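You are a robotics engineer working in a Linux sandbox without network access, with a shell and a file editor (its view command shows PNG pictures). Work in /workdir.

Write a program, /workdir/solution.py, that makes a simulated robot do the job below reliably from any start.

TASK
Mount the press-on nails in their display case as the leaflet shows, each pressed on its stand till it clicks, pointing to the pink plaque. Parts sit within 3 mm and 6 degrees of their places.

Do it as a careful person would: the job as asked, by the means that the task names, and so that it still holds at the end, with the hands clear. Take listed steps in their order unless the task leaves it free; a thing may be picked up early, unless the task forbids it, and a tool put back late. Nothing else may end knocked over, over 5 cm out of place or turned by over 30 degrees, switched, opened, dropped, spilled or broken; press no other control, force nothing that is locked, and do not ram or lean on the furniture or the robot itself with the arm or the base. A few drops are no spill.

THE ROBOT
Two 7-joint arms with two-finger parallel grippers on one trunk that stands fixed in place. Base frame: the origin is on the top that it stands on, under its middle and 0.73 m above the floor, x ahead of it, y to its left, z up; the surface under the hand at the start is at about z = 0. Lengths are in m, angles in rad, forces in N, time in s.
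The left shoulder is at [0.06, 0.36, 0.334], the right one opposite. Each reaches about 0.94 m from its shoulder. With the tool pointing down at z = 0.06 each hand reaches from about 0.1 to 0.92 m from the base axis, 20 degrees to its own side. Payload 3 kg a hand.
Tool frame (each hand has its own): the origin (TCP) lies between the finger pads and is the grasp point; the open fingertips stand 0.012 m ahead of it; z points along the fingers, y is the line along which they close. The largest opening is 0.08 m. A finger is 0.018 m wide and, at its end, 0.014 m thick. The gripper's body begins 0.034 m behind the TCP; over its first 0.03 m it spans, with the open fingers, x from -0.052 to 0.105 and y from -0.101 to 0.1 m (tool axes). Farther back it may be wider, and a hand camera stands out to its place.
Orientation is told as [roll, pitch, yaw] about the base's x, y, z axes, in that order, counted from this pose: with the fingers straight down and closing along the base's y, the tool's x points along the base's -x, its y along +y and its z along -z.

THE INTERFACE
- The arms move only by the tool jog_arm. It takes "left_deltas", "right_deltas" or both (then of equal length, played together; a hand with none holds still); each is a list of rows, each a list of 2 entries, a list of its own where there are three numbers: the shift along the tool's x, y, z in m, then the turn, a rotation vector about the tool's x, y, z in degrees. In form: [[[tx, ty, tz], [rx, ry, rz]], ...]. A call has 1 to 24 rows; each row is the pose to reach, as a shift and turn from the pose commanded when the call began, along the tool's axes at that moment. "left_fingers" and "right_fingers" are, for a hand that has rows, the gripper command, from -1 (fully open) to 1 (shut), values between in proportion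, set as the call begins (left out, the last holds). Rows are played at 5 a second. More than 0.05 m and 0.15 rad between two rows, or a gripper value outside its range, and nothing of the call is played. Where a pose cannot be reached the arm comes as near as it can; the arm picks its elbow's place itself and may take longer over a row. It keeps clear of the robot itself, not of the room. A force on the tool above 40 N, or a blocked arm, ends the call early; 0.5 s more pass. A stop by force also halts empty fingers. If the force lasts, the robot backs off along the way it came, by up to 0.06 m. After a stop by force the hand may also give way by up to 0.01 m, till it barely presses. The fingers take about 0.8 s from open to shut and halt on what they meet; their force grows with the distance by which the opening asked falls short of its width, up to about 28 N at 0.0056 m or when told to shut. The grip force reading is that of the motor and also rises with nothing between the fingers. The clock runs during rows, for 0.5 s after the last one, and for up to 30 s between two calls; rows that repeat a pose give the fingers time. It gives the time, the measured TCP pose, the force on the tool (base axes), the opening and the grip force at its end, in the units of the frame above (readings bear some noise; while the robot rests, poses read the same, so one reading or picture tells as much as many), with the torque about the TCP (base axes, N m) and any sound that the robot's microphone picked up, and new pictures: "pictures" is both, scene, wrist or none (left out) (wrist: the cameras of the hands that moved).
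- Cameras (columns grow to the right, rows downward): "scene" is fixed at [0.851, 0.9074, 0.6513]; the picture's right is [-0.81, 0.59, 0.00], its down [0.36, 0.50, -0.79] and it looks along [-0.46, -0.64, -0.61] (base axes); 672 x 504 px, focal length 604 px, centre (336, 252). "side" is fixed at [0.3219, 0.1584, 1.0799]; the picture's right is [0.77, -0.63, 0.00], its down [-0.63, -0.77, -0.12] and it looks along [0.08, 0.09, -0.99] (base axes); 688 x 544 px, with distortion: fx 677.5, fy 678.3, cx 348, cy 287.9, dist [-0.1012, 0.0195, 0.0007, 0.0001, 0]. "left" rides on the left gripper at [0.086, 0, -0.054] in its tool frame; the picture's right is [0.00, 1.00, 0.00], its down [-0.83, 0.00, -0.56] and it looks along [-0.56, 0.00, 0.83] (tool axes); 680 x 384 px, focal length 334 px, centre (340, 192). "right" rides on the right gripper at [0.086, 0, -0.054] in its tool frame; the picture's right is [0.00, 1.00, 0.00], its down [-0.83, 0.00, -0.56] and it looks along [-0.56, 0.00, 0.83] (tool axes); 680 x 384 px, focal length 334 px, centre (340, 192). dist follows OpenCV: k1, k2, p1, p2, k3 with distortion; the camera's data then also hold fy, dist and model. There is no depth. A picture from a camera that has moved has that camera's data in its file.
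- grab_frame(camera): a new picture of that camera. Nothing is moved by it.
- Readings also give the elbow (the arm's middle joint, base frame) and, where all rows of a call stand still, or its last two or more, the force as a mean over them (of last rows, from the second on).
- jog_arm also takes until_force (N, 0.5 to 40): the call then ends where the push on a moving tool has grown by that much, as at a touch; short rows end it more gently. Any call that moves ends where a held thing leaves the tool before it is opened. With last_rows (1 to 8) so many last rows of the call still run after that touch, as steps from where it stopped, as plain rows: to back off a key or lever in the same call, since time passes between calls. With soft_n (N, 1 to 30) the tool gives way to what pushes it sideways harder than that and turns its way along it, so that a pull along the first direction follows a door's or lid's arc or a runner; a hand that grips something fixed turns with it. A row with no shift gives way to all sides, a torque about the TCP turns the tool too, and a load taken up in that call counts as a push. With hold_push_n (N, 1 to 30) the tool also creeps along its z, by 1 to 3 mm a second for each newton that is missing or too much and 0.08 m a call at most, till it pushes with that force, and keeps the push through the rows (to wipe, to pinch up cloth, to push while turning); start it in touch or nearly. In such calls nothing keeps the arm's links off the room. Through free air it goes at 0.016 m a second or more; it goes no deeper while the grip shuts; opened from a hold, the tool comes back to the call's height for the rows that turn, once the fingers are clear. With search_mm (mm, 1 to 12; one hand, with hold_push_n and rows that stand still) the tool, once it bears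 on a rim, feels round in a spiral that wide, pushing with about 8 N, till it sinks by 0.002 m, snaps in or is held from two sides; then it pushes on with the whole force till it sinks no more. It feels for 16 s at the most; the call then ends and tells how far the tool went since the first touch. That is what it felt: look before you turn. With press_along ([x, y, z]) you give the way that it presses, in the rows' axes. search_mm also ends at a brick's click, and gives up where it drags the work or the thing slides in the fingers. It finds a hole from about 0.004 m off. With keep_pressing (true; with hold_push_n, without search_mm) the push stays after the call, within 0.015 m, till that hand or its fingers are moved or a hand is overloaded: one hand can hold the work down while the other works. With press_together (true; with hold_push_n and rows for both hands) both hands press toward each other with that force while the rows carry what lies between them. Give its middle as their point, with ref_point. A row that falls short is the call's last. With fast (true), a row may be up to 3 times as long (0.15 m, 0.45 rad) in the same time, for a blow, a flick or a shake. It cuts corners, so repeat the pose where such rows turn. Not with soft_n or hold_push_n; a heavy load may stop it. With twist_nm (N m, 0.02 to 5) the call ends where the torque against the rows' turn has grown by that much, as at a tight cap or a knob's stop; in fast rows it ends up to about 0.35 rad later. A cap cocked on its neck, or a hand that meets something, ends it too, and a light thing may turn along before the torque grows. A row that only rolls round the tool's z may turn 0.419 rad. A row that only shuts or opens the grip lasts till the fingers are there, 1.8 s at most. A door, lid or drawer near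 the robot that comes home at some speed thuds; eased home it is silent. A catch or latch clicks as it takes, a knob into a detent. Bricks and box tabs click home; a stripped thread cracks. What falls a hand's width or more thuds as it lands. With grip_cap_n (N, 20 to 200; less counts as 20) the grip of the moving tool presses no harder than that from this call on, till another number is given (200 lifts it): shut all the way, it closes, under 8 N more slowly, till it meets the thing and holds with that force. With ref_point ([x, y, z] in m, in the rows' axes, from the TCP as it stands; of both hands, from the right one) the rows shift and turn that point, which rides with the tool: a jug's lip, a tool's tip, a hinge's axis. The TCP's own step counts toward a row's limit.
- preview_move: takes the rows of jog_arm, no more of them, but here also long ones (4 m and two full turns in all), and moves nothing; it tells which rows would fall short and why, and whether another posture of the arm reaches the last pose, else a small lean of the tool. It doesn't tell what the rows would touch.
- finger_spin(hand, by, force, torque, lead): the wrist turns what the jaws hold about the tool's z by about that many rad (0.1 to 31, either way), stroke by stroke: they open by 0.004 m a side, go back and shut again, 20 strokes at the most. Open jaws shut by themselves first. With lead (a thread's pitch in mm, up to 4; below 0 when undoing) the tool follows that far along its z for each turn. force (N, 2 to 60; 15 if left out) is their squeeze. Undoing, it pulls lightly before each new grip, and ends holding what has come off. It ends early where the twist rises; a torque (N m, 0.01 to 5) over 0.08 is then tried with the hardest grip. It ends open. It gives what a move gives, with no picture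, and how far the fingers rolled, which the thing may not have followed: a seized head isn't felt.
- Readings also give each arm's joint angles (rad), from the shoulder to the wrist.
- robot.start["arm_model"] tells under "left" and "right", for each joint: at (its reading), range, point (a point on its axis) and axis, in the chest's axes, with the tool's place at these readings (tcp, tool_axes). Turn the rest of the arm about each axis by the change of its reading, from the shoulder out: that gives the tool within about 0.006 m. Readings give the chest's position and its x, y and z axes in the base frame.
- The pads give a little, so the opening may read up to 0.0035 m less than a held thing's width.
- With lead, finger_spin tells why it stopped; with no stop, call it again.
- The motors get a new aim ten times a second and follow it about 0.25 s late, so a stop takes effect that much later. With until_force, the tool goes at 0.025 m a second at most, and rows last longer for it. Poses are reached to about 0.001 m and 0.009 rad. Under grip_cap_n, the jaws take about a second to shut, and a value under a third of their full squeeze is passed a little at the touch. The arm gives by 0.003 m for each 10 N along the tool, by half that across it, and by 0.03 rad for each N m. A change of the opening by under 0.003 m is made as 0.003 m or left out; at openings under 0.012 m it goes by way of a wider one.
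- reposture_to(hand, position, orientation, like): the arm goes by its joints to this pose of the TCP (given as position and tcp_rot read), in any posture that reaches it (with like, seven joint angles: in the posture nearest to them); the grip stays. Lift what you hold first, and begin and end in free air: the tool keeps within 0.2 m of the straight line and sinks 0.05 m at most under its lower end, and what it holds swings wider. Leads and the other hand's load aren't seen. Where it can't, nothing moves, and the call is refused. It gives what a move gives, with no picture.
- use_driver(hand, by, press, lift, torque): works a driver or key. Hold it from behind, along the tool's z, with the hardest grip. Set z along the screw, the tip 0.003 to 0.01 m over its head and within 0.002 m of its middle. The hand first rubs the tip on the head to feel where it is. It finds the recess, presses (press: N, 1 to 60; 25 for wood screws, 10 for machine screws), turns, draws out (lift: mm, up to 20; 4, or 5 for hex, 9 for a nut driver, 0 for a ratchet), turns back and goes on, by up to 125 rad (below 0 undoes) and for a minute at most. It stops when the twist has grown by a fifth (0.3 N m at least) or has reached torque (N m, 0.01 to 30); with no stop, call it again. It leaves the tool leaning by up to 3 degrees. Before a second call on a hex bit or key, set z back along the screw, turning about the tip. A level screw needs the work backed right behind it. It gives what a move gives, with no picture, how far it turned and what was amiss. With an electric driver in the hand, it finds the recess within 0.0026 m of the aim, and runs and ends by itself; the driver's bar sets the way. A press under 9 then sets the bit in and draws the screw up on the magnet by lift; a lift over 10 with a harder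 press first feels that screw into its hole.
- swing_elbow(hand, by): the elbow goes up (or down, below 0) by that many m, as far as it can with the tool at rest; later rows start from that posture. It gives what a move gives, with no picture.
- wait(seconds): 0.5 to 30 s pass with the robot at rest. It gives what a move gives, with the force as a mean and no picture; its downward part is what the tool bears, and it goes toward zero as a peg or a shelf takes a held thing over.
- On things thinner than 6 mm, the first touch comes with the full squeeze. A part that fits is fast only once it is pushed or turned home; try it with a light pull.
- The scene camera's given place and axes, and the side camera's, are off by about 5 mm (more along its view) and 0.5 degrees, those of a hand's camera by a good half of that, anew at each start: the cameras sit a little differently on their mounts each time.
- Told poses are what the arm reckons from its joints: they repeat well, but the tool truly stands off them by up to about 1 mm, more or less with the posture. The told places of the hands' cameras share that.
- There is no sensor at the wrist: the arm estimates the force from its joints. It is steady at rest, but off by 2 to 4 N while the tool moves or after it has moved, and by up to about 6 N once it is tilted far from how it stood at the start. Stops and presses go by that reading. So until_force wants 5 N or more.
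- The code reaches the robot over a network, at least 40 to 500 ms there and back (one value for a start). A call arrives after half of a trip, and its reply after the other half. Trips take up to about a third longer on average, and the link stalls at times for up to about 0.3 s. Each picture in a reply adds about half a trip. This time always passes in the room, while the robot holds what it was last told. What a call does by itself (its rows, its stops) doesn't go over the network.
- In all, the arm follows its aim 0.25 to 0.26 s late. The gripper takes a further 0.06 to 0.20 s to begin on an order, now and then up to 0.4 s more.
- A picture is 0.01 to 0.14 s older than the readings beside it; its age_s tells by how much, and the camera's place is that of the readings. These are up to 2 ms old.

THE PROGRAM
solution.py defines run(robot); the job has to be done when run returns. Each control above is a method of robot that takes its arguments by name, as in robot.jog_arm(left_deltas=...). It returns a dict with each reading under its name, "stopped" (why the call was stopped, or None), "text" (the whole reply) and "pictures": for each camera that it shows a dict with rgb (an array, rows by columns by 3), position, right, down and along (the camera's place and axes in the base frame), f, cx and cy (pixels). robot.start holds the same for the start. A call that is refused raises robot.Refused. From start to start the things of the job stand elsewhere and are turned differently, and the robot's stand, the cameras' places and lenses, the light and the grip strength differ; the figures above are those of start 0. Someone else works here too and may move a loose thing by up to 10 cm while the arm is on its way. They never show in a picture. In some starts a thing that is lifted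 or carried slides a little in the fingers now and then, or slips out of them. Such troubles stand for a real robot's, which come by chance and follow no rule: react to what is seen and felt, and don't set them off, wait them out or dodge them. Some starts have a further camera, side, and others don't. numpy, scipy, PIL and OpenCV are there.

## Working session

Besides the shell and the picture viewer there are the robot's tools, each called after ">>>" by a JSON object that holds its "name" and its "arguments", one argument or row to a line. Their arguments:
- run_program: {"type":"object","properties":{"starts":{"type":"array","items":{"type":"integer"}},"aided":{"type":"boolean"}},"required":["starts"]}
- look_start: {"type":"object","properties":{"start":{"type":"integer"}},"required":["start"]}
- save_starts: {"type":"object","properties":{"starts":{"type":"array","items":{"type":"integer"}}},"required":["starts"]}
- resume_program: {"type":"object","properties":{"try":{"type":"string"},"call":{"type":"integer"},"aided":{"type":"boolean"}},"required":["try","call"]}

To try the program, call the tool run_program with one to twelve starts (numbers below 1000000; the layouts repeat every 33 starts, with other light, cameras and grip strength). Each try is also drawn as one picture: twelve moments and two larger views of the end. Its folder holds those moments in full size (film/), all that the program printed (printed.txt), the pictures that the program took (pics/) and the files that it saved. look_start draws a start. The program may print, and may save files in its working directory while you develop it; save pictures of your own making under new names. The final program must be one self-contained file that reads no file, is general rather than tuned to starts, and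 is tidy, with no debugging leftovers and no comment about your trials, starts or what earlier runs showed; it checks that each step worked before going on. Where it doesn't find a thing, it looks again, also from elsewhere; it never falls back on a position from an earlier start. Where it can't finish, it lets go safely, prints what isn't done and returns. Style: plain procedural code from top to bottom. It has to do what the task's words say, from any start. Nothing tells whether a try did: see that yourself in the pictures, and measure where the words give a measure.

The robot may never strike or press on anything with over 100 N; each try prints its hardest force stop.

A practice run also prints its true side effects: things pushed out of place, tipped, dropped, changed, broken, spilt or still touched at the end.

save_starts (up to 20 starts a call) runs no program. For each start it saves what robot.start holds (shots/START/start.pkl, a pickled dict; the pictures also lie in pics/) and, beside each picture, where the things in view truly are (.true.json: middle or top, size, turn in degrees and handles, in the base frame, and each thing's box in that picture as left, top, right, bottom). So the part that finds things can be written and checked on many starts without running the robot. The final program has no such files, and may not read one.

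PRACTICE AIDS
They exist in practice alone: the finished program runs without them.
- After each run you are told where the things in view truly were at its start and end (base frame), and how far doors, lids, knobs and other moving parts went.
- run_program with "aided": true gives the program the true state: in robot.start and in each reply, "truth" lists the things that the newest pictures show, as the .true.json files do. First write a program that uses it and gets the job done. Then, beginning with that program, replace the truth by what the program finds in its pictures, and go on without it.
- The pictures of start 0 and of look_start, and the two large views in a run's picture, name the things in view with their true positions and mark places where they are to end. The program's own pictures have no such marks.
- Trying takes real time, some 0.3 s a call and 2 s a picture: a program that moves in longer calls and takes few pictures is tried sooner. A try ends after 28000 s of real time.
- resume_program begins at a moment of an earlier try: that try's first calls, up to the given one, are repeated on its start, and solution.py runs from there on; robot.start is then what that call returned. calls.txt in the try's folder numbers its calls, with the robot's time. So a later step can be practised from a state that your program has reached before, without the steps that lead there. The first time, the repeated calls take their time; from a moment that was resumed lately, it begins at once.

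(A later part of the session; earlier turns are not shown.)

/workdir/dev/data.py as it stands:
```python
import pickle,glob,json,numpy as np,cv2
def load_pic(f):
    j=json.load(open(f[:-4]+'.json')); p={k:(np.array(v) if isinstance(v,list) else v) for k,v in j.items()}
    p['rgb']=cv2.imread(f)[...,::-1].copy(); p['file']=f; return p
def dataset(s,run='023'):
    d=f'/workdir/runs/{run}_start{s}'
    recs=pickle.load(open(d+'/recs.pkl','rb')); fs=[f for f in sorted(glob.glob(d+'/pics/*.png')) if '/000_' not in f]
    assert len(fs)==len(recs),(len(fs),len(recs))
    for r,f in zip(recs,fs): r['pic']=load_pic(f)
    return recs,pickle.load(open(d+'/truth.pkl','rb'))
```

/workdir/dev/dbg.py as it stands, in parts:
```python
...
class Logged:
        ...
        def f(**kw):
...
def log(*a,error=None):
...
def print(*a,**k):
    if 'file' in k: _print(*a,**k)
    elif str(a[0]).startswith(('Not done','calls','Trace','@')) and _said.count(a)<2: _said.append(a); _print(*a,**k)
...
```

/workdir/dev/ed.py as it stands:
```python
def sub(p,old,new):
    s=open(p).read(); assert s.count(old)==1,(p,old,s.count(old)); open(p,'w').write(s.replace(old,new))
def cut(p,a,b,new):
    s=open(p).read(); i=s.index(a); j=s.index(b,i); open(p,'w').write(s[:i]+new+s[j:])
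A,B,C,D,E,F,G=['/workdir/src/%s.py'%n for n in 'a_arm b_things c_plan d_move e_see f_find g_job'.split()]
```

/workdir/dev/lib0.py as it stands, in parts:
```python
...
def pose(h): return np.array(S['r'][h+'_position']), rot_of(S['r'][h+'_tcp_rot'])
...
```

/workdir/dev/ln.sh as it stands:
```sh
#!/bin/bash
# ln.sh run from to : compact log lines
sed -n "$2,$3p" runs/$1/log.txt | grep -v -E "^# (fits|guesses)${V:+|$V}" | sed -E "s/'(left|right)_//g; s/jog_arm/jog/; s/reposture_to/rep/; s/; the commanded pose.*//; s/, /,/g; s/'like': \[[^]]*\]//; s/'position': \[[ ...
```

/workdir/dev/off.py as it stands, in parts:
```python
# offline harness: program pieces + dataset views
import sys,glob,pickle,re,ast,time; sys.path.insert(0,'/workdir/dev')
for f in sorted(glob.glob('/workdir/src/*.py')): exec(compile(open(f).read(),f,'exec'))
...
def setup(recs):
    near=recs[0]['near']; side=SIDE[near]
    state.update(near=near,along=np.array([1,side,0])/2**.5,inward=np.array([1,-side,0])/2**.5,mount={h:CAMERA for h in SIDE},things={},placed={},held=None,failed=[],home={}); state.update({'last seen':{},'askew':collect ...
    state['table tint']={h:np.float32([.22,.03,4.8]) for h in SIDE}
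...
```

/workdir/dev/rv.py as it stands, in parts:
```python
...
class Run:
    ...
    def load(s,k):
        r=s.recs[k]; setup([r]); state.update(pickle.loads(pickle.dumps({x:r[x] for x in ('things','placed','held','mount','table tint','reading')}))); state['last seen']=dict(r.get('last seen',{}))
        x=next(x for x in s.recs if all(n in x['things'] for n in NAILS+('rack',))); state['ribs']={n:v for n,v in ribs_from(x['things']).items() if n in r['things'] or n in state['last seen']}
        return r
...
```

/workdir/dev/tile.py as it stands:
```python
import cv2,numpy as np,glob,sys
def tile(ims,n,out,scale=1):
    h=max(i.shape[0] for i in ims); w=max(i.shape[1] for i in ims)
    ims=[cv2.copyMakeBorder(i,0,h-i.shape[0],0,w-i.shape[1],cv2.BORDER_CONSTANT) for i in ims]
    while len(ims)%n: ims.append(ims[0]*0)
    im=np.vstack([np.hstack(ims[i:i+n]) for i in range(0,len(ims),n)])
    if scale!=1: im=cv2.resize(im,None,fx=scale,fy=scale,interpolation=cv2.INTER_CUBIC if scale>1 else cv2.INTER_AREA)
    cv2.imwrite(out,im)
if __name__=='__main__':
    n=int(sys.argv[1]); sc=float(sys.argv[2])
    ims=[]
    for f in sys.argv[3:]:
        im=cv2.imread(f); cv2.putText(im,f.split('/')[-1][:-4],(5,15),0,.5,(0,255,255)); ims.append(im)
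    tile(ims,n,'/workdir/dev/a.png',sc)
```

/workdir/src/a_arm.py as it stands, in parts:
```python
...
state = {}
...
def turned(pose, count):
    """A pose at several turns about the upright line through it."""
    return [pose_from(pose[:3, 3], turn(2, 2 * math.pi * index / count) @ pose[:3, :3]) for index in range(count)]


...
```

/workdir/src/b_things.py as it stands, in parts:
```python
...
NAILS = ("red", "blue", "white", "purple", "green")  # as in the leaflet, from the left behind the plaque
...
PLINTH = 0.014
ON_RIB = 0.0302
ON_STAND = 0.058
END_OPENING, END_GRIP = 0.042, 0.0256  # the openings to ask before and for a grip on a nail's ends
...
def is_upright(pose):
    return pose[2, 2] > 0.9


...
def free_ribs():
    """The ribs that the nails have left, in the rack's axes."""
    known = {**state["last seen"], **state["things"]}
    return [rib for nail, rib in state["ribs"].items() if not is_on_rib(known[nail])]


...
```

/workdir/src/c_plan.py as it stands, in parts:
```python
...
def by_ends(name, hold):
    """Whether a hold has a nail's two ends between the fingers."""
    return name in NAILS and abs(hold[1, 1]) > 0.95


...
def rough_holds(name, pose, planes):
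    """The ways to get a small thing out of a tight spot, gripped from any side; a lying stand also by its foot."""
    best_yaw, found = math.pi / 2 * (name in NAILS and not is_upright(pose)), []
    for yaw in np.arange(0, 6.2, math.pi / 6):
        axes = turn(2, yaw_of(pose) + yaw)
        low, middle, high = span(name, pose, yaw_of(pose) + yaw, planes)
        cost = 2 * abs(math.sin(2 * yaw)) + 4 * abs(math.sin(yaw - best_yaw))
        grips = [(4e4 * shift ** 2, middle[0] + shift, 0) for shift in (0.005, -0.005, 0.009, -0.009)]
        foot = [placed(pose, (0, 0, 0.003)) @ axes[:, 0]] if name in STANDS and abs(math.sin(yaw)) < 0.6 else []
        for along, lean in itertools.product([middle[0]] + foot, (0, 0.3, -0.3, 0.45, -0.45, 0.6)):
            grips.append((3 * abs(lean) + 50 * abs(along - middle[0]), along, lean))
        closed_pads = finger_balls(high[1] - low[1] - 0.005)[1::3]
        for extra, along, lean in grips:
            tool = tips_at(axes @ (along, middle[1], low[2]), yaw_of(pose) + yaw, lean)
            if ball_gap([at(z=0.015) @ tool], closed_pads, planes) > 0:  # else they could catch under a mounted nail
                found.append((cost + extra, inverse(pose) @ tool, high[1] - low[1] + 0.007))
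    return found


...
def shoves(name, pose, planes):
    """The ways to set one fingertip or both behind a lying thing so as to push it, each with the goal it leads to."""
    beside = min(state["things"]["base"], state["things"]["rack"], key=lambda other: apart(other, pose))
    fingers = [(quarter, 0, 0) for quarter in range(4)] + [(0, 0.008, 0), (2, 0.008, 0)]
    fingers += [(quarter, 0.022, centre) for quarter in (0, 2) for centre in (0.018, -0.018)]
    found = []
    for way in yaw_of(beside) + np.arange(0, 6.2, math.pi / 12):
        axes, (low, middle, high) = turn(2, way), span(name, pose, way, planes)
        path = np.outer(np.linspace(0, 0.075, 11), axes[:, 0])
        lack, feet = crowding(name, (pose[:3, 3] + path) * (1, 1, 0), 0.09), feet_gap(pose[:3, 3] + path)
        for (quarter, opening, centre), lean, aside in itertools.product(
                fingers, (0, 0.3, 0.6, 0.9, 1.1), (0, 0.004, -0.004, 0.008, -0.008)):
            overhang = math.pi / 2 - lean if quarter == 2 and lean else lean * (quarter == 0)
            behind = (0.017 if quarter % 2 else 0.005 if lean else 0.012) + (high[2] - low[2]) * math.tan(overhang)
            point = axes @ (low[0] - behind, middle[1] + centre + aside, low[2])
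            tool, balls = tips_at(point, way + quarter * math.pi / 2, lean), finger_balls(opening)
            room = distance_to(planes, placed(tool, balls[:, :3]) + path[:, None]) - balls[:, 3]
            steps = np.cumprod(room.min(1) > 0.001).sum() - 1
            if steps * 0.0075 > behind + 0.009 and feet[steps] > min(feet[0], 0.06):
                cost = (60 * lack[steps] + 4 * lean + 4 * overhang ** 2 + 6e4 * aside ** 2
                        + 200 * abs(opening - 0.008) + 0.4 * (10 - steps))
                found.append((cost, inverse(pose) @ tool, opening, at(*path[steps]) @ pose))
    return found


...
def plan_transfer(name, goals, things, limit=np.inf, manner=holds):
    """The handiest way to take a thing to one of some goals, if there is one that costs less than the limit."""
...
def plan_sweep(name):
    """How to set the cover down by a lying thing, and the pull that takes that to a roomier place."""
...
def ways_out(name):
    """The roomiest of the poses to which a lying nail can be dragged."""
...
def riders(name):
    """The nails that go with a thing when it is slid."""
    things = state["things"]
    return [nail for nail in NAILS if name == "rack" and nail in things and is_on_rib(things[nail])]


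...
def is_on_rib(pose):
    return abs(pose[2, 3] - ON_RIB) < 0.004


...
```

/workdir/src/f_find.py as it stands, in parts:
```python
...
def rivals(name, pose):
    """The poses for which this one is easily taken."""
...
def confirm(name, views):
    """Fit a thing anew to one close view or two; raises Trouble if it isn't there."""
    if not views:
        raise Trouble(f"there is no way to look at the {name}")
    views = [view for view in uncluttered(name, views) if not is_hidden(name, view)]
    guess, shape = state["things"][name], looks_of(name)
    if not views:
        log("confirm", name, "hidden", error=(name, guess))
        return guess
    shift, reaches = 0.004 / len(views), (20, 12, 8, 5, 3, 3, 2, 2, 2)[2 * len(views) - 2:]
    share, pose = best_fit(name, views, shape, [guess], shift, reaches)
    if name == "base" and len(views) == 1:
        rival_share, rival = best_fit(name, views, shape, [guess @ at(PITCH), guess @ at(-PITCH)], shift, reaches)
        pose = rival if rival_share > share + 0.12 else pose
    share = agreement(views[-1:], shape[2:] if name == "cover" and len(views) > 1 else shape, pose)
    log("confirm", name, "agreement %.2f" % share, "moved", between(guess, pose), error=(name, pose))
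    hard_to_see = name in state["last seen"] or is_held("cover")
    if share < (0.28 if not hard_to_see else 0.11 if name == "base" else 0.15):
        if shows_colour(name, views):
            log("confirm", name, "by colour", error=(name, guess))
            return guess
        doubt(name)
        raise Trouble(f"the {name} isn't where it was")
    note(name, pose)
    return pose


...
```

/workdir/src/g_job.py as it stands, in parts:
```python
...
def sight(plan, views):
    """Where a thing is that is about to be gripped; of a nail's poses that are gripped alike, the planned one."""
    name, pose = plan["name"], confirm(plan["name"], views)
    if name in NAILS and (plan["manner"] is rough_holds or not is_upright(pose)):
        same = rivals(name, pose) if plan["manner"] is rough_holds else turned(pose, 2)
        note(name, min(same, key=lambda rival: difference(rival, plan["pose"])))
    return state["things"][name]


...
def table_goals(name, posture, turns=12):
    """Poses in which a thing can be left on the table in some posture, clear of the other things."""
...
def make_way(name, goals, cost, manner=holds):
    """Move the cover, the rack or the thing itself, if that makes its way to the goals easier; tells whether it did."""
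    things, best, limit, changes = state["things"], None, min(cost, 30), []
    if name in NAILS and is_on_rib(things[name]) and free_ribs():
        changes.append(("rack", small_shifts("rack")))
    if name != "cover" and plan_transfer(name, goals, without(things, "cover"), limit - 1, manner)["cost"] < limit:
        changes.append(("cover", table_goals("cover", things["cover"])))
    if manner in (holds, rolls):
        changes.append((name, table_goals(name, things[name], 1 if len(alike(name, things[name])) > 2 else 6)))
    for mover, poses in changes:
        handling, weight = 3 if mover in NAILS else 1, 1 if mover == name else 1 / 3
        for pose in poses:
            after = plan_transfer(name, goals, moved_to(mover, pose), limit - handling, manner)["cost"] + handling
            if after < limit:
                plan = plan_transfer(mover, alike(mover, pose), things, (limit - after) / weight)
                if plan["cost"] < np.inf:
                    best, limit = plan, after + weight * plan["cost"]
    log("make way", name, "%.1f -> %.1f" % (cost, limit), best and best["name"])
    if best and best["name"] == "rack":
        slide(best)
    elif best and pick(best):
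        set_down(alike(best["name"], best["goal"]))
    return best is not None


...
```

```bash
cd /workdir; cat > /tmp/e3.py <<'E'
import sys; sys.path.insert(0,'/workdir/dev')
from ed import *
sub(C,'''    best_yaw, found = math.pi / 2 * (name in NAILS and not is_upright(pose)), []
    for yaw in np.arange(0, 6.2, math.pi / 6):
''','''    best_yaw, found = math.pi / 2 * (name in NAILS and not is_upright(pose)), []
    for yaw in np.arange(0, 6.2, math.pi / 6):
        if best_yaw and abs(math.sin(yaw)) < 0.1:  # the ends of a nail on its back would wedge under the fingers
            continue
''')
sub(G,'''    name, pose = plan["name"], confirm(plan["name"], views)
    if name in NAILS and (plan["manner"] is rough_holds or not is_upright(pose)):
        same = rivals(name, pose) if plan["manner"] is rough_holds else turned(pose, 2)
''','''    name, pose, rough = plan["name"], confirm(plan["name"], views), plan["manner"] is rough_holds
    if name in NAILS and (rough or not is_upright(pose)):
        same = rivals(name, pose) if rough and not by_ends(name, plan["hold"]) else turned(pose, 2)
''')
E
python3 /tmp/e3.py; sed -n 76,150p runs/082_start884/log.txt | grep -v -E "^# (fits|guesses)" | sed -E "s/'position': \[[^]]*\], //; s/'(left|right)_deltas': \([^)]*\)//; s/ F \[[^]]*\]//; s/approached as far as the arm can//; s/, /,/g; s/it found no way there; nothing moved//; s/'like': \[[^]]*\]//; s/hand out of reach//; s/joints allow.*//" | cut -c1-260
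```

```text
31 picture 12 left
32 jog_arm l {,'left_fingers': 0.25} -> 83.8 [0.3446,-0.2211,0.347] [0.002,0.588,0.524] w 0.0296 [0.899,0.323,0.072,1.651,0.592,1.279,1.283] []
33 picture 13 left
34 jog_arm l {,'left_fingers': -1.0} -> 86.2 [0.3446,-0.2211,0.347] [0.002,0.588,0.524] w 0.08 [0.899,0.323,0.072,1.651,0.592,1.279,1.283] []
35 reposture_to l {} -> 90.5 [0.3857,-0.2753,0.1733] [-0.094,0.108,-2.484] w 0.08 [0.511,1.011,0.955,1.292,-0.86,1.379,-0.979] []
36 reposture_to {} REFUSED 
37 reposture_to l {} -> 92.6 [0.3059,-0.3016,0.127] [-0.14,-0.061,3.131] w 0.08 [0.532,1.194,1.119,1.293,-0.991,1.412,-1.511] []
38 reposture_to {} REFUSED 
39 reposture_to l {} -> 94.4 [0.2699,-0.3122,0.1127] [-0.091,-0.148,2.812] w 0.08 [0.529,1.326,1.253,1.283,-1.108,1.464,-1.765] []
40 reposture_to {} REFUSED 
41 jog_arm l {} -> 96.8 [0.2476,-0.3195,0.1057] [-0.013,-0.197,2.546] w 0.08 [0.511,1.536,1.487,1.269,-1.335,1.588,-1.965] ['left ,: row 4 (row 4: the arm would meet the other arm; short by 0.004 m and 0.035 rad)']
# TROUBLE stand in hole 1 the left hand fell short: out of reach
42 jog_arm l {} -> 98.5 [0.2476,-0.3193,0.1197] [-0.012,-0.196,2.548] w 0.08 [0.513,1.674,1.686,1.265,-1.525,1.735,-1.946] []
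# base awkwardness 78.2
# base then 55.5 True
# plan base left cost 17.3 lean -0.20
43 reposture_to l {} -> 121.5 [0.2792,-0.3226,0.1308] [0.021,-0.182,2.728] w 0.08 [0.463,1.538,1.538,1.264,-1.349,1.576,-1.831] []
44 reposture_to {} REFUSED 
45 jog_arm l {} -> 123.3 [0.2487,-0.3213,0.1082] [0.0,-0.195,2.538] w 0.08 [0.517,1.471,1.414,1.271,-1.248,1.529,-1.99] ['left ,: row 3 (row 3: the arm would meet the other arm; short by 0.005 m and 0.035 rad)']
# TROUBLE stand in hole 1 the left hand fell short: out of reach
46 jog_arm l {} -> 124.8 [0.249,-0.3208,0.1198] [0.0,-0.195,2.538] w 0.08 [0.506,1.518,1.497,1.269,-1.319,1.593,-1.976] []
# base awkwardness 78.2
# base then 56.7 True
# plan base right cost 20.9 lean -0.20
47 reposture_to l {} -> 148.2 [0.4204,-0.2692,0.1472] [0.039,-0.225,2.89] w 0.08 [0.304,1.459,1.466,1.171,-1.203,1.56,-1.93] []
48 reposture_to l {} -> 152.3 [0.3341,-0.0036,0.2375] [-0.086,0.641,-2.342] w 0.08 [0.433,0.047,0.702,2.293,-0.623,1.237,-0.838] []
49 reposture_to l {} -> 155.0 [0.324,0.3194,0.331] [-0.005,0.002,-0.752] w 0.08 [0.161,-0.953,-0.009,2.852,-0.005,1.248,-0.595] []
50 reposture_to r {} -> 158.6 [0.3897,-0.5029,0.1155] [0.211,-0.358,-0.497] w 0.0796 [-0.775,-0.023,0.538,2.794,1.824,0.131,-1.578] []
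51 reposture_to r {} -> 160.8 [0.2842,-0.3494,0.1054] [0.003,-0.201,-0.634] w 0.0796 [-0.445,-0.051,0.904,2.896,2.487,-0.227,-1.414] []
52 jog_arm r {,'right_fingers': -1.0} -> 162.1 [0.2843,-0.3495,0.1051] [0.003,-0.201,-0.634] w 0.0796 [-0.445,-0.049,0.902,2.896,2.487,-0.225,-1.415] []
53 picture 14 right
# confirm base agreement 0.71 moved [-0.3 0.4 -0.9 mm 0.0 -0.1 0.1 deg] | err -0.4 0.2 7.0 yaw -0 tilt 0 true tilt 0
54 jog_arm r {,'until_force': 12} -> 164.6 [0.284,-0.3489,0.0887] [0.0,-0.201,-0.635] w 0.0796 [-0.747,-0.051,1.388,3.051,1.861,-0.148,-0.59] ["right ,: row 2 (row 2: the arm would meet the robot's body; short by 0.015 m and 0.0 rad)"]
# TROUBLE stand in hole 1 the right hand fell short: out of reach
55 jog_arm r {} -> 166.3 [0.2845,-0.3489,0.12] [0.0,-0.2,-0.633] w 0.0796 [-0.478,-0.106,0.812,2.841,2.813,-0.274,-1.862] []
# base awkwardness 78.3
# base then 57.6 True
# plan base left cost 23.5 lean -0.20
56 reposture_to r {} -> 190.3 [0.3716,-0.4713,0.1113] [0.141,-0.375,-0.314] w 0.0796 [-0.693,-0.061,0.548,2.845,1.981,0.115,-1.813] []
57 reposture_to r {} -> 194.1 [0.192,-0.8374,0.29] [0.01,0.004,-0.495] w 0.0796 [-1.25,-0.101,-0.052,2.299,-0.002,0.953,-0.805] []
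58 reposture_to l {} -> 198.4 [0.2918,-0.1112,0.2011] [-0.37,0.232,3.103] w 0.08 [0.606,0.305,0.648,2.066,-0.56,1.187,-1.571] []
59 reposture_to l {} -> 200.9 [0.4377,-0.1112,0.1782] [-0.251,0.239,-3.07] w 0.08 [0.182,0.623,0.915,1.866,-0.885,1.197,-1.534] []
60 reposture_to {} REFUSED 
61 reposture_to l {} -> 203.7 [0.3292,-0.2505,0.1554] [-0.152,0.023,2.791] w 0.08 [0.374,1.004,1.108,1.571,-1.012,1.328,-1.791] []
62 reposture_to {} REFUSED 
63 reposture_to l {} -> 205.4 [0.2798,-0.2946,0.1364] [-0.075,-0.08,2.628] w 0.08 [0.463,1.183,1.196,1.433,-1.063,1.381,-1.916] []
64 reposture_to {} REFUSED 
65 jog_arm l {} -> 207.2 [0.2564,-0.3124,0.1153] [-0.03,-0.162,2.548] w 0.08 [0.534,1.26,1.19,1.335,-1.026,1.389,-2.018] ['left ,: row 3 (row 3: the arm would meet the other arm; short by 0.018 m and 0.052 rad)']
# TROUBLE stand in hole 1 the left hand fell short: out of reach
# base awkwardness 78.3
# base then 57.7 True
# plan base left cost 9.1 lean -0.00
66 reposture_to l {} -> 230.3 [0.3464,-0.3716,0.111] [0.117,0.064,2.655] w 0.08 [0.536,1.494,1.384,1.108,-1.428,1.306,-2.005] []
67 reposture_to l {} -> 231.7 [0.2844,-0.3498,0.1031] [-0.002,0.002,2.511] w 0.08 [0.534,1.543,1.478,1.227,-1.515,1.494,-2.016] []
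68 jog_arm l {,'left_fingers': -1.0} -> 233.0 [0.2844,-0.3498,0.1039] [0.0,0.0,2.511] w 0.08 [0.534,1.543,1.48,1.225,-1.513,1.496,-2.014] []
69 picture 15 left
# confirm base agreement 0.65 moved [-0.8 -0.4 -0.1 mm 0.0 -0.1 0.2 deg] | err 0.6 0.1 6.9 yaw -0 tilt 0 true tilt 0
70 jog_arm l {,'until_force': 12} -> 237.8 [0.2854,-0.3501,0.0333] [0.0,0.0,2.511] w 0.08 [0.59,1.503,1.243,1.182,-1.377,1.297,-2.037] []
71 picture 16 left
# confirm base agreement 0.64 moved [0.4 -0.0 -0.5 mm -0.0 -0.2 0.1 deg] | err 0.3 0.3 6.4 yaw 0 tilt 0 true tilt 0
72 jog_arm l {,'until_force': 12} -> 240.8 [0.2849,-0.3497,0.0125] [0.0,0.0,2.511] w 0.08 [0.625,1.477,1.145,1.164,-1.302,1.223,-2.051] []
# before grip [0.1 0.4 -0.0 mm 0.0 -0.3 -0.1 deg]
73 jog_arm l {,'left_fingers': 1.0} -> 242.4 [0.2847,-0.3496,0.0127] [-0.003,-0.007,2.513] w 0.0698 [0.628,1.478,1.145,1.155,-1.297,1.232,-2.056] []
# after grip [0.3 0.3 0.2 mm -0.2 0.1 -0.0 deg] 0.0698 asked 0 holds
74 jog_arm l {,'until_force': 15} -> 244.8 [0.2767,-0.3182,0.0124] [0.0,-0.005,2.288] w 0.0698 [0.511,1.428,1.141,1.365,-1.321,1.19,-2.201] []
75 jog_arm l {,'left_fingers': -0.945} -> 246.3 [0.2764,-0.3171,0.0125] [0.0,-0.005,2.288] w 0.078 [0.508,1.426,1.141,1.37,-1.323,1.189,-2.197] []
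76 jog_arm l {} -> 248.4 [0.2768,-0.317,0.0326] [0.0,-0.005,2.288] w 0.078 [0.497,1.393,1.155,1.389,-1.3,1.208,-2.197] []
77 jog_arm l {} -> 250.2 [0.2768,-0.3174,0.1028] [0.0,-0.005,2.288] w 0.078 [0.461,1.304,1.234,1.426,-1.239,1.292,-2.201] []
78 jog_arm l {} -> 251.5 [0.2766,-0.3175,0.1196] [0.0,-0.005,2.288] w 0.078 [0.45,1.295,1.265,1.431,-1.239,1.323,-2.199] []
# plan stand 4 left cost 2.0 lean 0.25
```

```bash
cd /workdir; cat > dev/ev2.sh <<'E'
#!/bin/bash
# ev2.sh run from to name : plans, finds and troubles only
sed -n "$2,$3p" runs/$1/log.txt | awk '/^[0-9]+ picture/{p=$3} /^# (plan|TROUBLE|after grip|DROP|hand over)/||/^# (found|confirm) '$4'/{print p,$0}' | sed -E 's/ # / /; s/ moved \[[^]]*\]//; s/agreement //; s/ \| err/ e/; s/ yaw (-?[0-9]+) tilt ([0-9]+) true tilt/ y\1 t\2 T/; s/after grip \[[^]]*\]/grip/; s/ asked ([0-9.]+) .*/\/\1/; s/TROUBLE [a-z]+ nail (the )?/! /; s/ '$4'//; s/confirm/c/; s/found/f/; s/ cost//; s/ lean//; s/\.[0-9] / /g; s/stopped in.*//' | cut -c1-70 | tr '\n' '|'; echo
E
bash dev/ev2.sh 082_start866 1831 2155 green; echo; bash dev/ev2.sh 082_start907 1137 1550 white; echo; bash dev/ev2.sh 082_start884 715 1162 blue
```

```text
 ! slipped out (test)|243 f e -1 0 7 y161 t0 T 76|245 plan right 3 0.45|246 c hidden e -1 0 7 y161 t0 T 76|247 c hidden e -1 0 7 y161 t0 T 76|247 grip 0.0258/0.0256|247 ! fingers didn't get the|249 f e -1 0 7 y162 t0 T 76|251 plan right 3 0.45|252 c hidden e -1 0 7 y162 t0 T 76|253 c hidden e -1 0 7 y162 t0 T 76|253 grip 0.0258/0.0256|253 ! fingers didn't get the|255 f e -1 0 7 y162 t0 T 76|257 plan right 3 0.45|258 c hidden e -1 0 7 y162 t0 T 76|259 c hidden e -1 0 7 y162 t0 T 76|259 grip 0.0258/0.0256|259 ! fingers didn't get the|261 f e -1 0 7 y162 t0 T 76|263 plan right 1 -0.30|264 c 0.20 e -3 1 7 y-20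 t0 T 76|265 c 0.19 e -3 1 7 y-20 t0 T 76|265 grip 0.0258/0.0256|265 ! fingers didn't get the|267 f e 0 0 2 y-13 t0 T 76|269 plan right 2 -0.15|270 c 0.44 e -2 -0 2 y-16 t0 T 76|271 c 0.30 e -3 -0 2 y-18 t0 T 76|271 grip 0.0087/0.0067|271 ! fingers didn't get the|273 f e -1 0 7 y-8 t0 T 73|275 plan shoves right 4 -0.00|276 c 0.39 e -2 -0 7 y-10 t0 T 73|278 f e -1 0 7 y156 t0 T 82|280 f e 3 0 2 y-22 t0 T 82|282 plan right 4 -0.15|283 c 0.23 e -2 0 2 y-19 t0 T 82|284 c 0.13 e -1 1 2 y159 t0 T 82|284 ! isn't where it was|288 f e -0 0 7 y156 t0 T 82|290 plan right 1 0.30|291 c hidden e -0 0 7 y156 t0 T 82|292 c hidden e -0 0 7 y156 t0 T 82|292 grip 0.0258/0.0256|292 ! fingers didn't get the|294 f e 4 -0 2 y-23 t0 T 82|296 plan right 2 -0.15|297 c 0.22 e 2 -3 2 y163 t0 T 82|297 plan right 2 0.15|298 c 0.26 e -2 1 2 y-17 t0 T 82|298 ! is out of reach|298 TROUBLE skipped|

 ! isn't where it was|169 f e -4 3 3 y-18 t0 T 77|171 plan right 2 -0.00|172 c 0.31 e -2 -1 3 y161 t0 T 77|172 plan right 3 -0.00|173 c 0.30 e -2 -1 3 y161 t0 T 77|174 c 0.15 e -2 -1 3 y161 t0 T 77|174 ! isn't where it was|178 f e -4 2 3 y-18 t0 T 77|180 plan right 2 -0.00|181 c 0.31 e -2 -1 3 y163 t0 T 77|181 plan right 3 0.15|182 c 0.31 e -2 -2 3 y162 t0 T 77|183 c 0.21 e -2 -1 3 y162 t0 T 77|183 grip 0.0101/0.0091|183 ! fingers didn't get the|185 f e -1 -1 3 y163 t0 T 77|187 ! is out of reach|191 f e -4 2 3 y-18 t0 T 77|193 plan right 2 -0.00|194 c 0.31 e -2 -1 3 y164 t0 T 77|194 ! is out of reach|198 f e -4 0 3 y-17 t0 T 77|200 plan right 2 -0.00|201 c 0.33 e -2 -1 3 y164 t0 T 77|201 plan right 2 0.15|202 c 0.32 e -5 2 3 y-16 t0 T 77|202 plan right 2 -0.00|203 c 0.33 e -2 -1 3 y165 t0 T 77|203 plan right 2 0.15|204 c 0.30 e -2 -2 3 y164 t0 T 77|205 c 0.23 e -2 -2 3 y163 t0 T 77|205 grip 0.0097/0.0091|205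 ! fingers didn't get the|207 f e -4 2 3 y-20 t0 T 77|209 plan right 2 -0.00|210 c 0.27 e -2 -0 3 y164 t0 T 77|210 ! is out of reach|214 f e -4 3 3 y-20 t0 T 77|216 plan right 2 -0.00|217 c 0.27 e -4 4 3 y-19 t0 T 77|218 c 0.20 e -5 3 3 y-20 t0 T 77|218 grip 0.0104/0.0091|218 ! fingers didn't get the|220 f e -0 0 -0 y177 t180 T 163|222 plan shoves right 15 0.30|223 c hidden e -0 0 -0 y177 t180 T 163|227 f e 1 1 0 y-178 t180 T 180|229 plan rubs right 2 0.30|230 c 0.74 e -0 0 -0 y-179 t180 T 180|234 f e -0 0 -0 y-179 t180 T 180|236 plan right 1 0.15|237 c 0.76 e -0 0 -0 y180 t180 T 180|238 c 0.53 e -0 0 -0 y180 t180 T 180|238 grip 0.014/0.0091|239 hand over [0 -0 -0 mm 0 0 -0 deg] 0.0284|239 DROP|239 ! slipped out (test)|239 TROUBLE skipped|

 ! slipped out (test)|85 f e 0 0 0 y179 t180 T 180|87 ! is out of reach|91 f e -0 0 -0 y179 t180 T 180|93 plan shoves right 9 -0.00|94 c 0.82 e -0 0 -0 y178 t180 T 180|98 f e 0 0 -0 y180 t180 T 180|100 plan right 0 -0.00|101 c 0.78 e 0 1 -0 y-179 t180 T 180|102 c 0.77 e 0 0 -0 y-180 t180 T 180|102 grip 0.0129/0.0079|103 hand over [-0 0 0 mm -0 0 0 deg] 0.0277|105 f e 0 0 0 y-1 t0 T 1|107 plan left 2 -0.00|108 c 0.70 e 1 -1 0 y2 t0 T 1|109 c 0.00 e -57 -81 0 y-5 t0 T 1|109 c by colour e -57 -81 0 y-6 t0 T 1|109 grip 0.0257/0.0256|109 ! fingers didn't get the|111 f e 0 0 0 y-1 t0 T 1|113 f e 0 -0 0 y1 t0 T 1|115 plan shoves left 13 0.60|116 c 0.77 e 0 -1 0 y1 t0 T 1|118 f e -0 -0 0 y2 t0 T 1|120 plan shoves left 18 0.60|121 c 0.78 e 0 -0 0 y0 t0 T 1|123 f e -0 -0 0 y4 t0 T 1|125 plan shoves left 27 0.90|126 c 0.76 e -0 -0 0 y1 t0 T 1|128 f e 0 -0 0 y4 t0 T 1|130 ! is out of reach|132 f e 0 -0 0 y5 t0 T 1|134 ! is out of reach|136 f e 0 -0 0 y6 t0 T 1|138 ! is out of reach|140 f e 0 -0 0 y5 t0 T 1|142 ! is out of reach|144 f e 0 -0 -0 y4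 t0 T 1|146 ! is out of reach|148 f e 0 -0 0 y6 t0 T 1|150 ! is out of reach|150 TROUBLE skipped|
```

```bash
cd /workdir; sed -i 's/if shows_colour(name, views):/if shows_colour(name, views[-1:]):/' src/f_find.py; for n in $(grep -n "plan shoves blue left" runs/082_start884/log.txt | cut -d: -f1); do W=200 V=placed bash dev/ln.sh 082_start884 $n $((n+16)) | grep -E "jog|plan" | tail -n 6; echo; done; python3 - <<'E'
import glob
fs=sorted((f for f in glob.glob('/workdir/runs/082_start884/pics/*.png') if '/000_' not in f),key=lambda f:int(f.split('/')[-1].split('_')[0]))
import cv2,numpy as np
cv2.imwrite('/tmp/v.png',np.vstack([np.hstack([cv2.imread(fs[k-1]) for k in r]) for r in ((113,116),(121,126))]))
E
```

```text
513 jog l {(2,[[0.0,0.0,0.0]),fingers': 1.0} [0.4452,0.0938,0.1062] [0.0,0.601,-2.157] F [-0.6,0.3,-0.9] w 0.0
514 jog l {(6,[[-0.0463,0.0,0.0677]),uf: 12} [0.4445,0.0938,0.0245] [0.0,0.601,-2.157] F [0.1,0.7,-0.4] w 0.0
515 jog l {(6,[[-0.0045,0.0,0.0066]),uf: 6} [0.4449,0.0935,0.0168] [0.0,0.601,-2.157] F [0.9,1.1,-1.1] w 0.0
516 jog l {(9,[[-0.0,0.03,-0.0]),uf: 6} [0.4703,0.077,0.0162] [0.0,0.601,-2.157] F [-0.5,1.1,-1.1] w 0.0
517 jog l {(5,[[0.0113,-0.0,-0.0165])} [0.47,0.0769,0.0367] [0.0,0.601,-2.157] F [-0.2,0.0,-0.8] w 0.0
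518 jog l {(6,[[0.0471,0.0,-0.0688])} [0.4696,0.0772,0.1198] [0.0,0.601,-2.155] F [-0.1,0.7,-2.4] w 0.0

536 jog l {(2,[[0.0,0.0,0.0]),fingers': 0.45} [0.4481,0.0513,0.1064] [-0.002,0.602,-2.156] F [-1.0,-0.6,-0.5] w 0.0222
537 jog l {(7,[[-0.0463,-0.0,0.0677]),uf: 12} [0.4482,0.051,0.0251] [-0.002,0.602,-2.156] F [-0.2,0.5,-1.1] w 0.0222
538 jog l {(6,[[-0.0045,0.0,0.0066]),uf: 6} [0.448,0.0512,0.0164] [-0.002,0.602,-2.156] F [0.8,0.4,-0.1] w 0.0222
539 jog l {(7,[[0.0186,-0.0,0.0127]),uf: 6} [0.4609,0.0704,0.0164] [-0.002,0.602,-2.156] F [0.7,-1.5,-0.4] w 0.0222
540 jog l {(5,[[0.0113,0.0,-0.0165])} [0.4604,0.0702,0.0369] [-0.002,0.602,-2.156] F [0.5,1.5,-0.5] w 0.0222
541 jog l {(6,[[0.0471,0.0,-0.0688])} [0.4604,0.0698,0.1203] [-0.002,0.601,-2.155] F [0.1,0.0,-0.9] w 0.0222

560 jog l {(2,[[0.0,0.0,0.0]),fingers': 0.45} [0.4609,0.0831,0.1056] [-0.004,0.902,-2.943] F [2.2,-0.3,-0.6] w 0.0222
561 jog l {(6,[[-0.0642,-0.0,0.051]),uf: 12} [0.4609,0.0831,0.024] [-0.004,0.902,-2.943] F [1.6,-0.6,-0.2] w 0.0222
562 jog l {(5,[[-0.0063,0.0,0.005]),uf: 6} [0.4612,0.0834,0.0163] [-0.004,0.902,-2.943] F [1.0,0.1,-1.1] w 0.0222
563 jog l {(7,[[0.014,-0.0,0.0176]),uf: 6} [0.4829,0.0877,0.0161] [-0.004,0.902,-2.943] F [0.9,-1.0,-0.9] w 0.0222
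564 jog l {(5,[[0.0157,0.0,-0.0124])} [0.4829,0.0878,0.0359] [-0.004,0.902,-2.943] F [1.1,0.4,-1.6] w 0.0222
565 jog l {(6,[[0.0658,0.0,-0.0522])} [0.4828,0.0875,0.1199] [-0.004,0.902,-2.943] F [1.0,1.2,-2.2] w 0.0222
```

View /tmp/v.png

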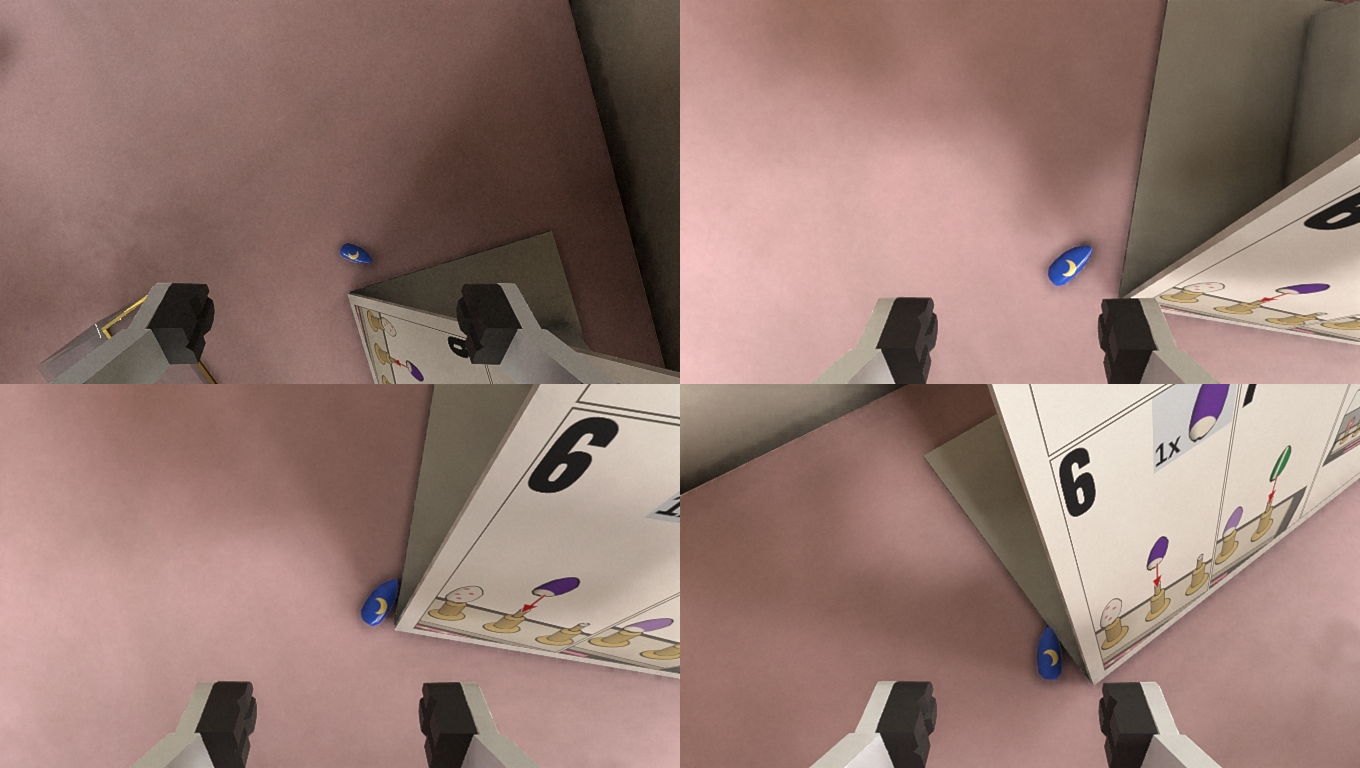

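```bash
cd /workdir; cat > /tmp/e4.py <<'E'
import sys; sys.path.insert(0,'/workdir/dev')
from ed import *
sub(C,'''            if steps * 0.0075 > behind + 0.009 and feet[steps] > min(feet[0], 0.06):''','''            if steps * 0.0075 > behind + 0.009 and feet[steps] > min(feet[0], 0.06) and lack[steps] < lack[0] + 0.008:''')
E
python3 /tmp/e4.py; cat > /tmp/t9.py <<'E'
import sys; sys.path.insert(0,'/workdir/dev')
from rv import *
def full(run,k):
    r=pickle.load(open('/workdir/runs/%s/views.pkl'%run,'rb'))[k-1]; setup([r]); state.update({x:r[x] for x in r if x not in ('n','hand','truth')})
for a in sys.argv[1:]:
    run,k,n=a.split(':'); full(run,int(k)); th=state['things']; print(a,th[n][:3,3].round(3).tolist(),end=' ')
    for m in (holds,rubs,rough_holds,shoves,sweeps):
        t=time.time(); goals=ways_out(n) if m is rubs else table_goals(n,th[n])
        p=plan_sweep(n) if m is sweeps else plan_transfer(n,goals,th,manner=m)
        print(m.__name__,'%.1f'%p['cost'],(p['goal']-p['pose'])[:2,3].round(3).tolist() if 'goal' in p and m in(rubs,shoves) else '',end=' | ',flush=True)
    print()
E
python3 /tmp/t9.py 082_start884:115:blue 082_start884:120:blue 082_start884:93:blue 082_start884:87:blue;  bash dev/ev2.sh 082_start844 832 1300 white; echo; bash dev/ev2.sh 082_start844 1645 2090 green
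```

```text
082_start884:115:blue [0.471, 0.079, 0.003] holds inf  | rubs 1.5 [-0.061, 0.035] | rough_holds 6.6  | shoves inf  | sweeps 0.3  | 
082_start884:120:blue [0.483, 0.062, 0.003] holds inf  | rubs inf  | rough_holds inf  | shoves 18.4 [0.012, 0.019] | sweeps inf  | 
082_start884:93:blue [0.445, -0.44, 0.013] holds inf  | rubs 1.4 [-0.035, -0.061] | rough_holds 10.0  | shoves 9.5 [-0.052, -0.054] | sweeps inf  | 
082_start884:87:blue [0.446, -0.441, 0.013] holds inf  | rubs 1.4 [-0.035, -0.061] | rough_holds inf  | shoves inf  | sweeps inf  | 
 ! slipped out (test)|106 f e 0 0 -0 y-179 t180 T 180|108 plan right 12 -0.00|109 c 0.45 e -2 2 -0 y1 t0 T 180|110 c 0.44 e -3 2 -0 y1 t0 T 180|110 grip 0.0261/0.0256|110 ! fingers didn't get the|114 f e 1 -0 -0 y178 t180 T 180|116 plan shoves left 24 0.30|117 c 0.65 e 0 0 -0 y-179 t180 T 180|121 f e 1 -0 -0 y179 t180 T 180|123 plan right 11 -0.00|124 c 0.82 e 0 -0 -0 y-179 t180 T 180|125 c 0.66 e 0 0 -0 y-179 t180 T 180|125 grip 0.0089/0.0091|125 ! fingers didn't get the|129 f e -159 32 -5 y-125 t180 T 124|129 ! can't find the|135 f e -212 -19 -6 y22 t180 T 124|136 f e -207 -18 -6 y-145 t180 T 124|138 plan cover right 47 -0.45|140 grip 0.0541/0|140 plan sweep 47 [ 0.0672 -0.444 ] [0.0676 0.0181] [ 0.1009 -0.048 ] |143 f e 4 0 -6 y-153 t180 T 124|145 f e -165 22 -6 y49 t180 T 124|151 ! is out of reach|157 f e -206 -14 -6 y68 t180 T 124|159 ! is out of reach|166 f e 4 0 -6 y-172 t180 T 124|168 f e -152 50 -5 y77 t180 T 124|174 ! is out of reach|186 f e -217 -20 -6 y3 t180 T 124|187 ! can't find the|194 f e 4 0 -6 y-174 t180 T 124|196 f e 0 -0 -6 y29 t180 T 124|198 plan cover right 14 0.75|200 grip 0.0541/0|200 plan sweep 14 [ 0.275  -0.4269] [ 0.0649 -0.1126] [ 0.1001 -0.0411|

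 ! isn't where it was|246 f e -0 0 0 y179 t180 T 180|248 plan shoves right 23 0.30|249 c 0.80 e -0 -0 0 y178 t180 T 180|253 f e 0 -0 -0 y179 t180 T 180|255 plan shoves right 21 0.90|256 c 0.80 e -0 -0 -0 y179 t180 T 180|260 f e 0 -1 -0 y177 t180 T 180|262 plan left 8 -0.45|263 c 0.35 e -0 -4 0 y-3 t0 T 180|264 c 0.03 e -0 -4 0 y-3 t0 T 180|264 c by colour e -0 -4 0 y177 t180 T 180|264 ! left hand fell short: |270 plan shoves right 22 0.90|271 c 0.75 e -0 -0 -0 y179 t180 T 180|275 f e 0 -0 0 y177 t180 T 180|277 plan left 8 0.45|278 c 0.82 e 0 0 0 y178 t180 T 180|279 c 0.80 e 0 0 0 y178 t180 T 180|279 grip 0.0274/0.0256|279 ! left hand fell short: |279 ! slipped out of the fingers|283 f e 1 0 0 y179 t180 T 180|287 plan shoves right 24 0.90|288 c 0.82 e 0 -0 0 y179 t180 T 180|292 f e 1 0 -4 y5 t0 T 73|298 plan right 8 0.30|299 c 0.33 e -0 0 -4 y-171 t0 T 73|300 c 0.12 e -2 0 -4 y-171 t180 T 73|300 c by colour e -0 0 -4 y9 t0 T 73|300 grip 0.0241/0.0198|300 ! slipped out of the fingers|304 f e 0 -0 -1 y175 t180 T 135|306 plan shoves right 51 0.60|306 ! right hand fell short: out of reach|306 plan right 9 -0.30|307 c hidden e 0 -0 -1 y175 t180 T 135|308 c hidden e 0 -0 -1 y175 t180 T 135|308 grip 0.0254/0.0256|308 ! fingers didn't get the|312 f e 0 -0 -1 y179 t180 T 149|314 plan shoves right 62 0.60|314 ! right hand fell short: out of reach|314 plan left 20 -0.45|315 c hidden e 0 -0 -1 y179 t180 T 149|316 c hidden e 0 -0 -1 y179 t180 T 149|316 ! left hand fell short: |316 TROUBLE skipped|
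```

```bash
cd /workdir; cat > /tmp/e5.py <<'E'
import sys; sys.path.insert(0,'/workdir/dev')
from ed import *
sub(C,'''    """The nails that go with a thing when it is slid."""
    things = state["things"]
    return [nail for nail in NAILS if name == "rack" and nail in things and is_on_rib(things[nail])]
''','''    """The nails that go with a thing when it is slid: those on the rack's ribs and those lying on its board."""
    return [nail for nail, pose in state["things"].items()
            if name == "rack" and nail in NAILS and (is_on_rib(pose) or abs(pose[2, 3] - ON_BOARD) < 0.002)]
''')
sub(B,'''ON_RIB = 0.0302
''','''ON_BOARD = 0.013
ON_RIB = 0.0302
''')
sub(G,'''    if name in NAILS and is_on_rib(things[name]) and free_ribs():''','''    if name in riders("rack") and free_ribs():''')
E
python3 /tmp/e5.py; grep -n "riders(" src/*.py | cut -c1-150; cat > /tmp/t10.py <<'E'
import sys; sys.path.insert(0,'/workdir/dev')
from rv import *
import off
def full(run,k):
    r=pickle.load(open('/workdir/runs/%s/views.pkl'%run,'rb'))[k-1]; setup([r]); state.update({x:r[x] for x in r if x not in ('n','hand','truth')})
off.slide=lambda p:print('SLIDE %.1f'%p['cost'],end=' '); off.pick=lambda *a:False
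off.log=lambda *a,**k: print(*a,end=' ') if a[0]=='make way' else None
for a in sys.argv[1:]:
    run,k,n=a.split(':'); full('082_start'+run,int(k)); th=state['things']; print(a,th[n][:3,3].round(3).tolist(),end=' ')
    t=time.time(); goals=table_goals(n,th[n]); p=plan_transfer(n,goals,th); make_way(n,goals,p['cost']); print('%.0fs'%(time.time()-t),flush=True)
E
export OMP_NUM_THREADS=1; python3 /tmp/t10.py 844:108:white 844:116:white 844:248:green 844:255:green 844:270:green & python3 /tmp/t10.py 884:87:blue 884:93:blue 843:138:white 843:146:white > /tmp/o2; wait; cat /tmp/o2
```

```text
src/c_plan.py:252:    later = obstacles(name, goals[0], without(things, *riders(name)))
src/c_plan.py:366:def riders(name):
src/c_plan.py:375:    return {**things, **{other: pose @ inverse(things[name]) @ things[other] for other in [name] + riders(name)}}
src/c_plan.py:401:    others = solids(without(things, name, *riders("rack")))
src/f_find.py:198:        things.update({nail: pose @ inverse(before) @ things[nail] for nail in riders(name)})
src/g_job.py:285:    if name in riders("rack") and free_ribs():
844:108:white [0.317, -0.407, 0.013] make way white inf -> 30.0 None 3s
844:116:white [0.317, -0.409, 0.013] make way white inf -> 30.0 None 3s
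844:248:green [0.326, -0.439, 0.013] make way green inf -> 30.0 None 5s
844:255:green [0.301, -0.445, 0.013] make way green inf -> 30.0 None 5s
844:270:green [0.301, -0.448, 0.013] make way green inf -> 30.0 None 5s
884:87:blue [0.446, -0.441, 0.013] make way blue inf -> 30.0 None 4s
884:93:blue [0.445, -0.44, 0.013] make way blue inf -> 30.0 None 4s
843:138:white [0.415, -0.354, 0.013] make way white inf -> 30.0 None 4s
843:146:white [0.417, -0.354, 0.013] make way white inf -> 30.0 None 4s
```

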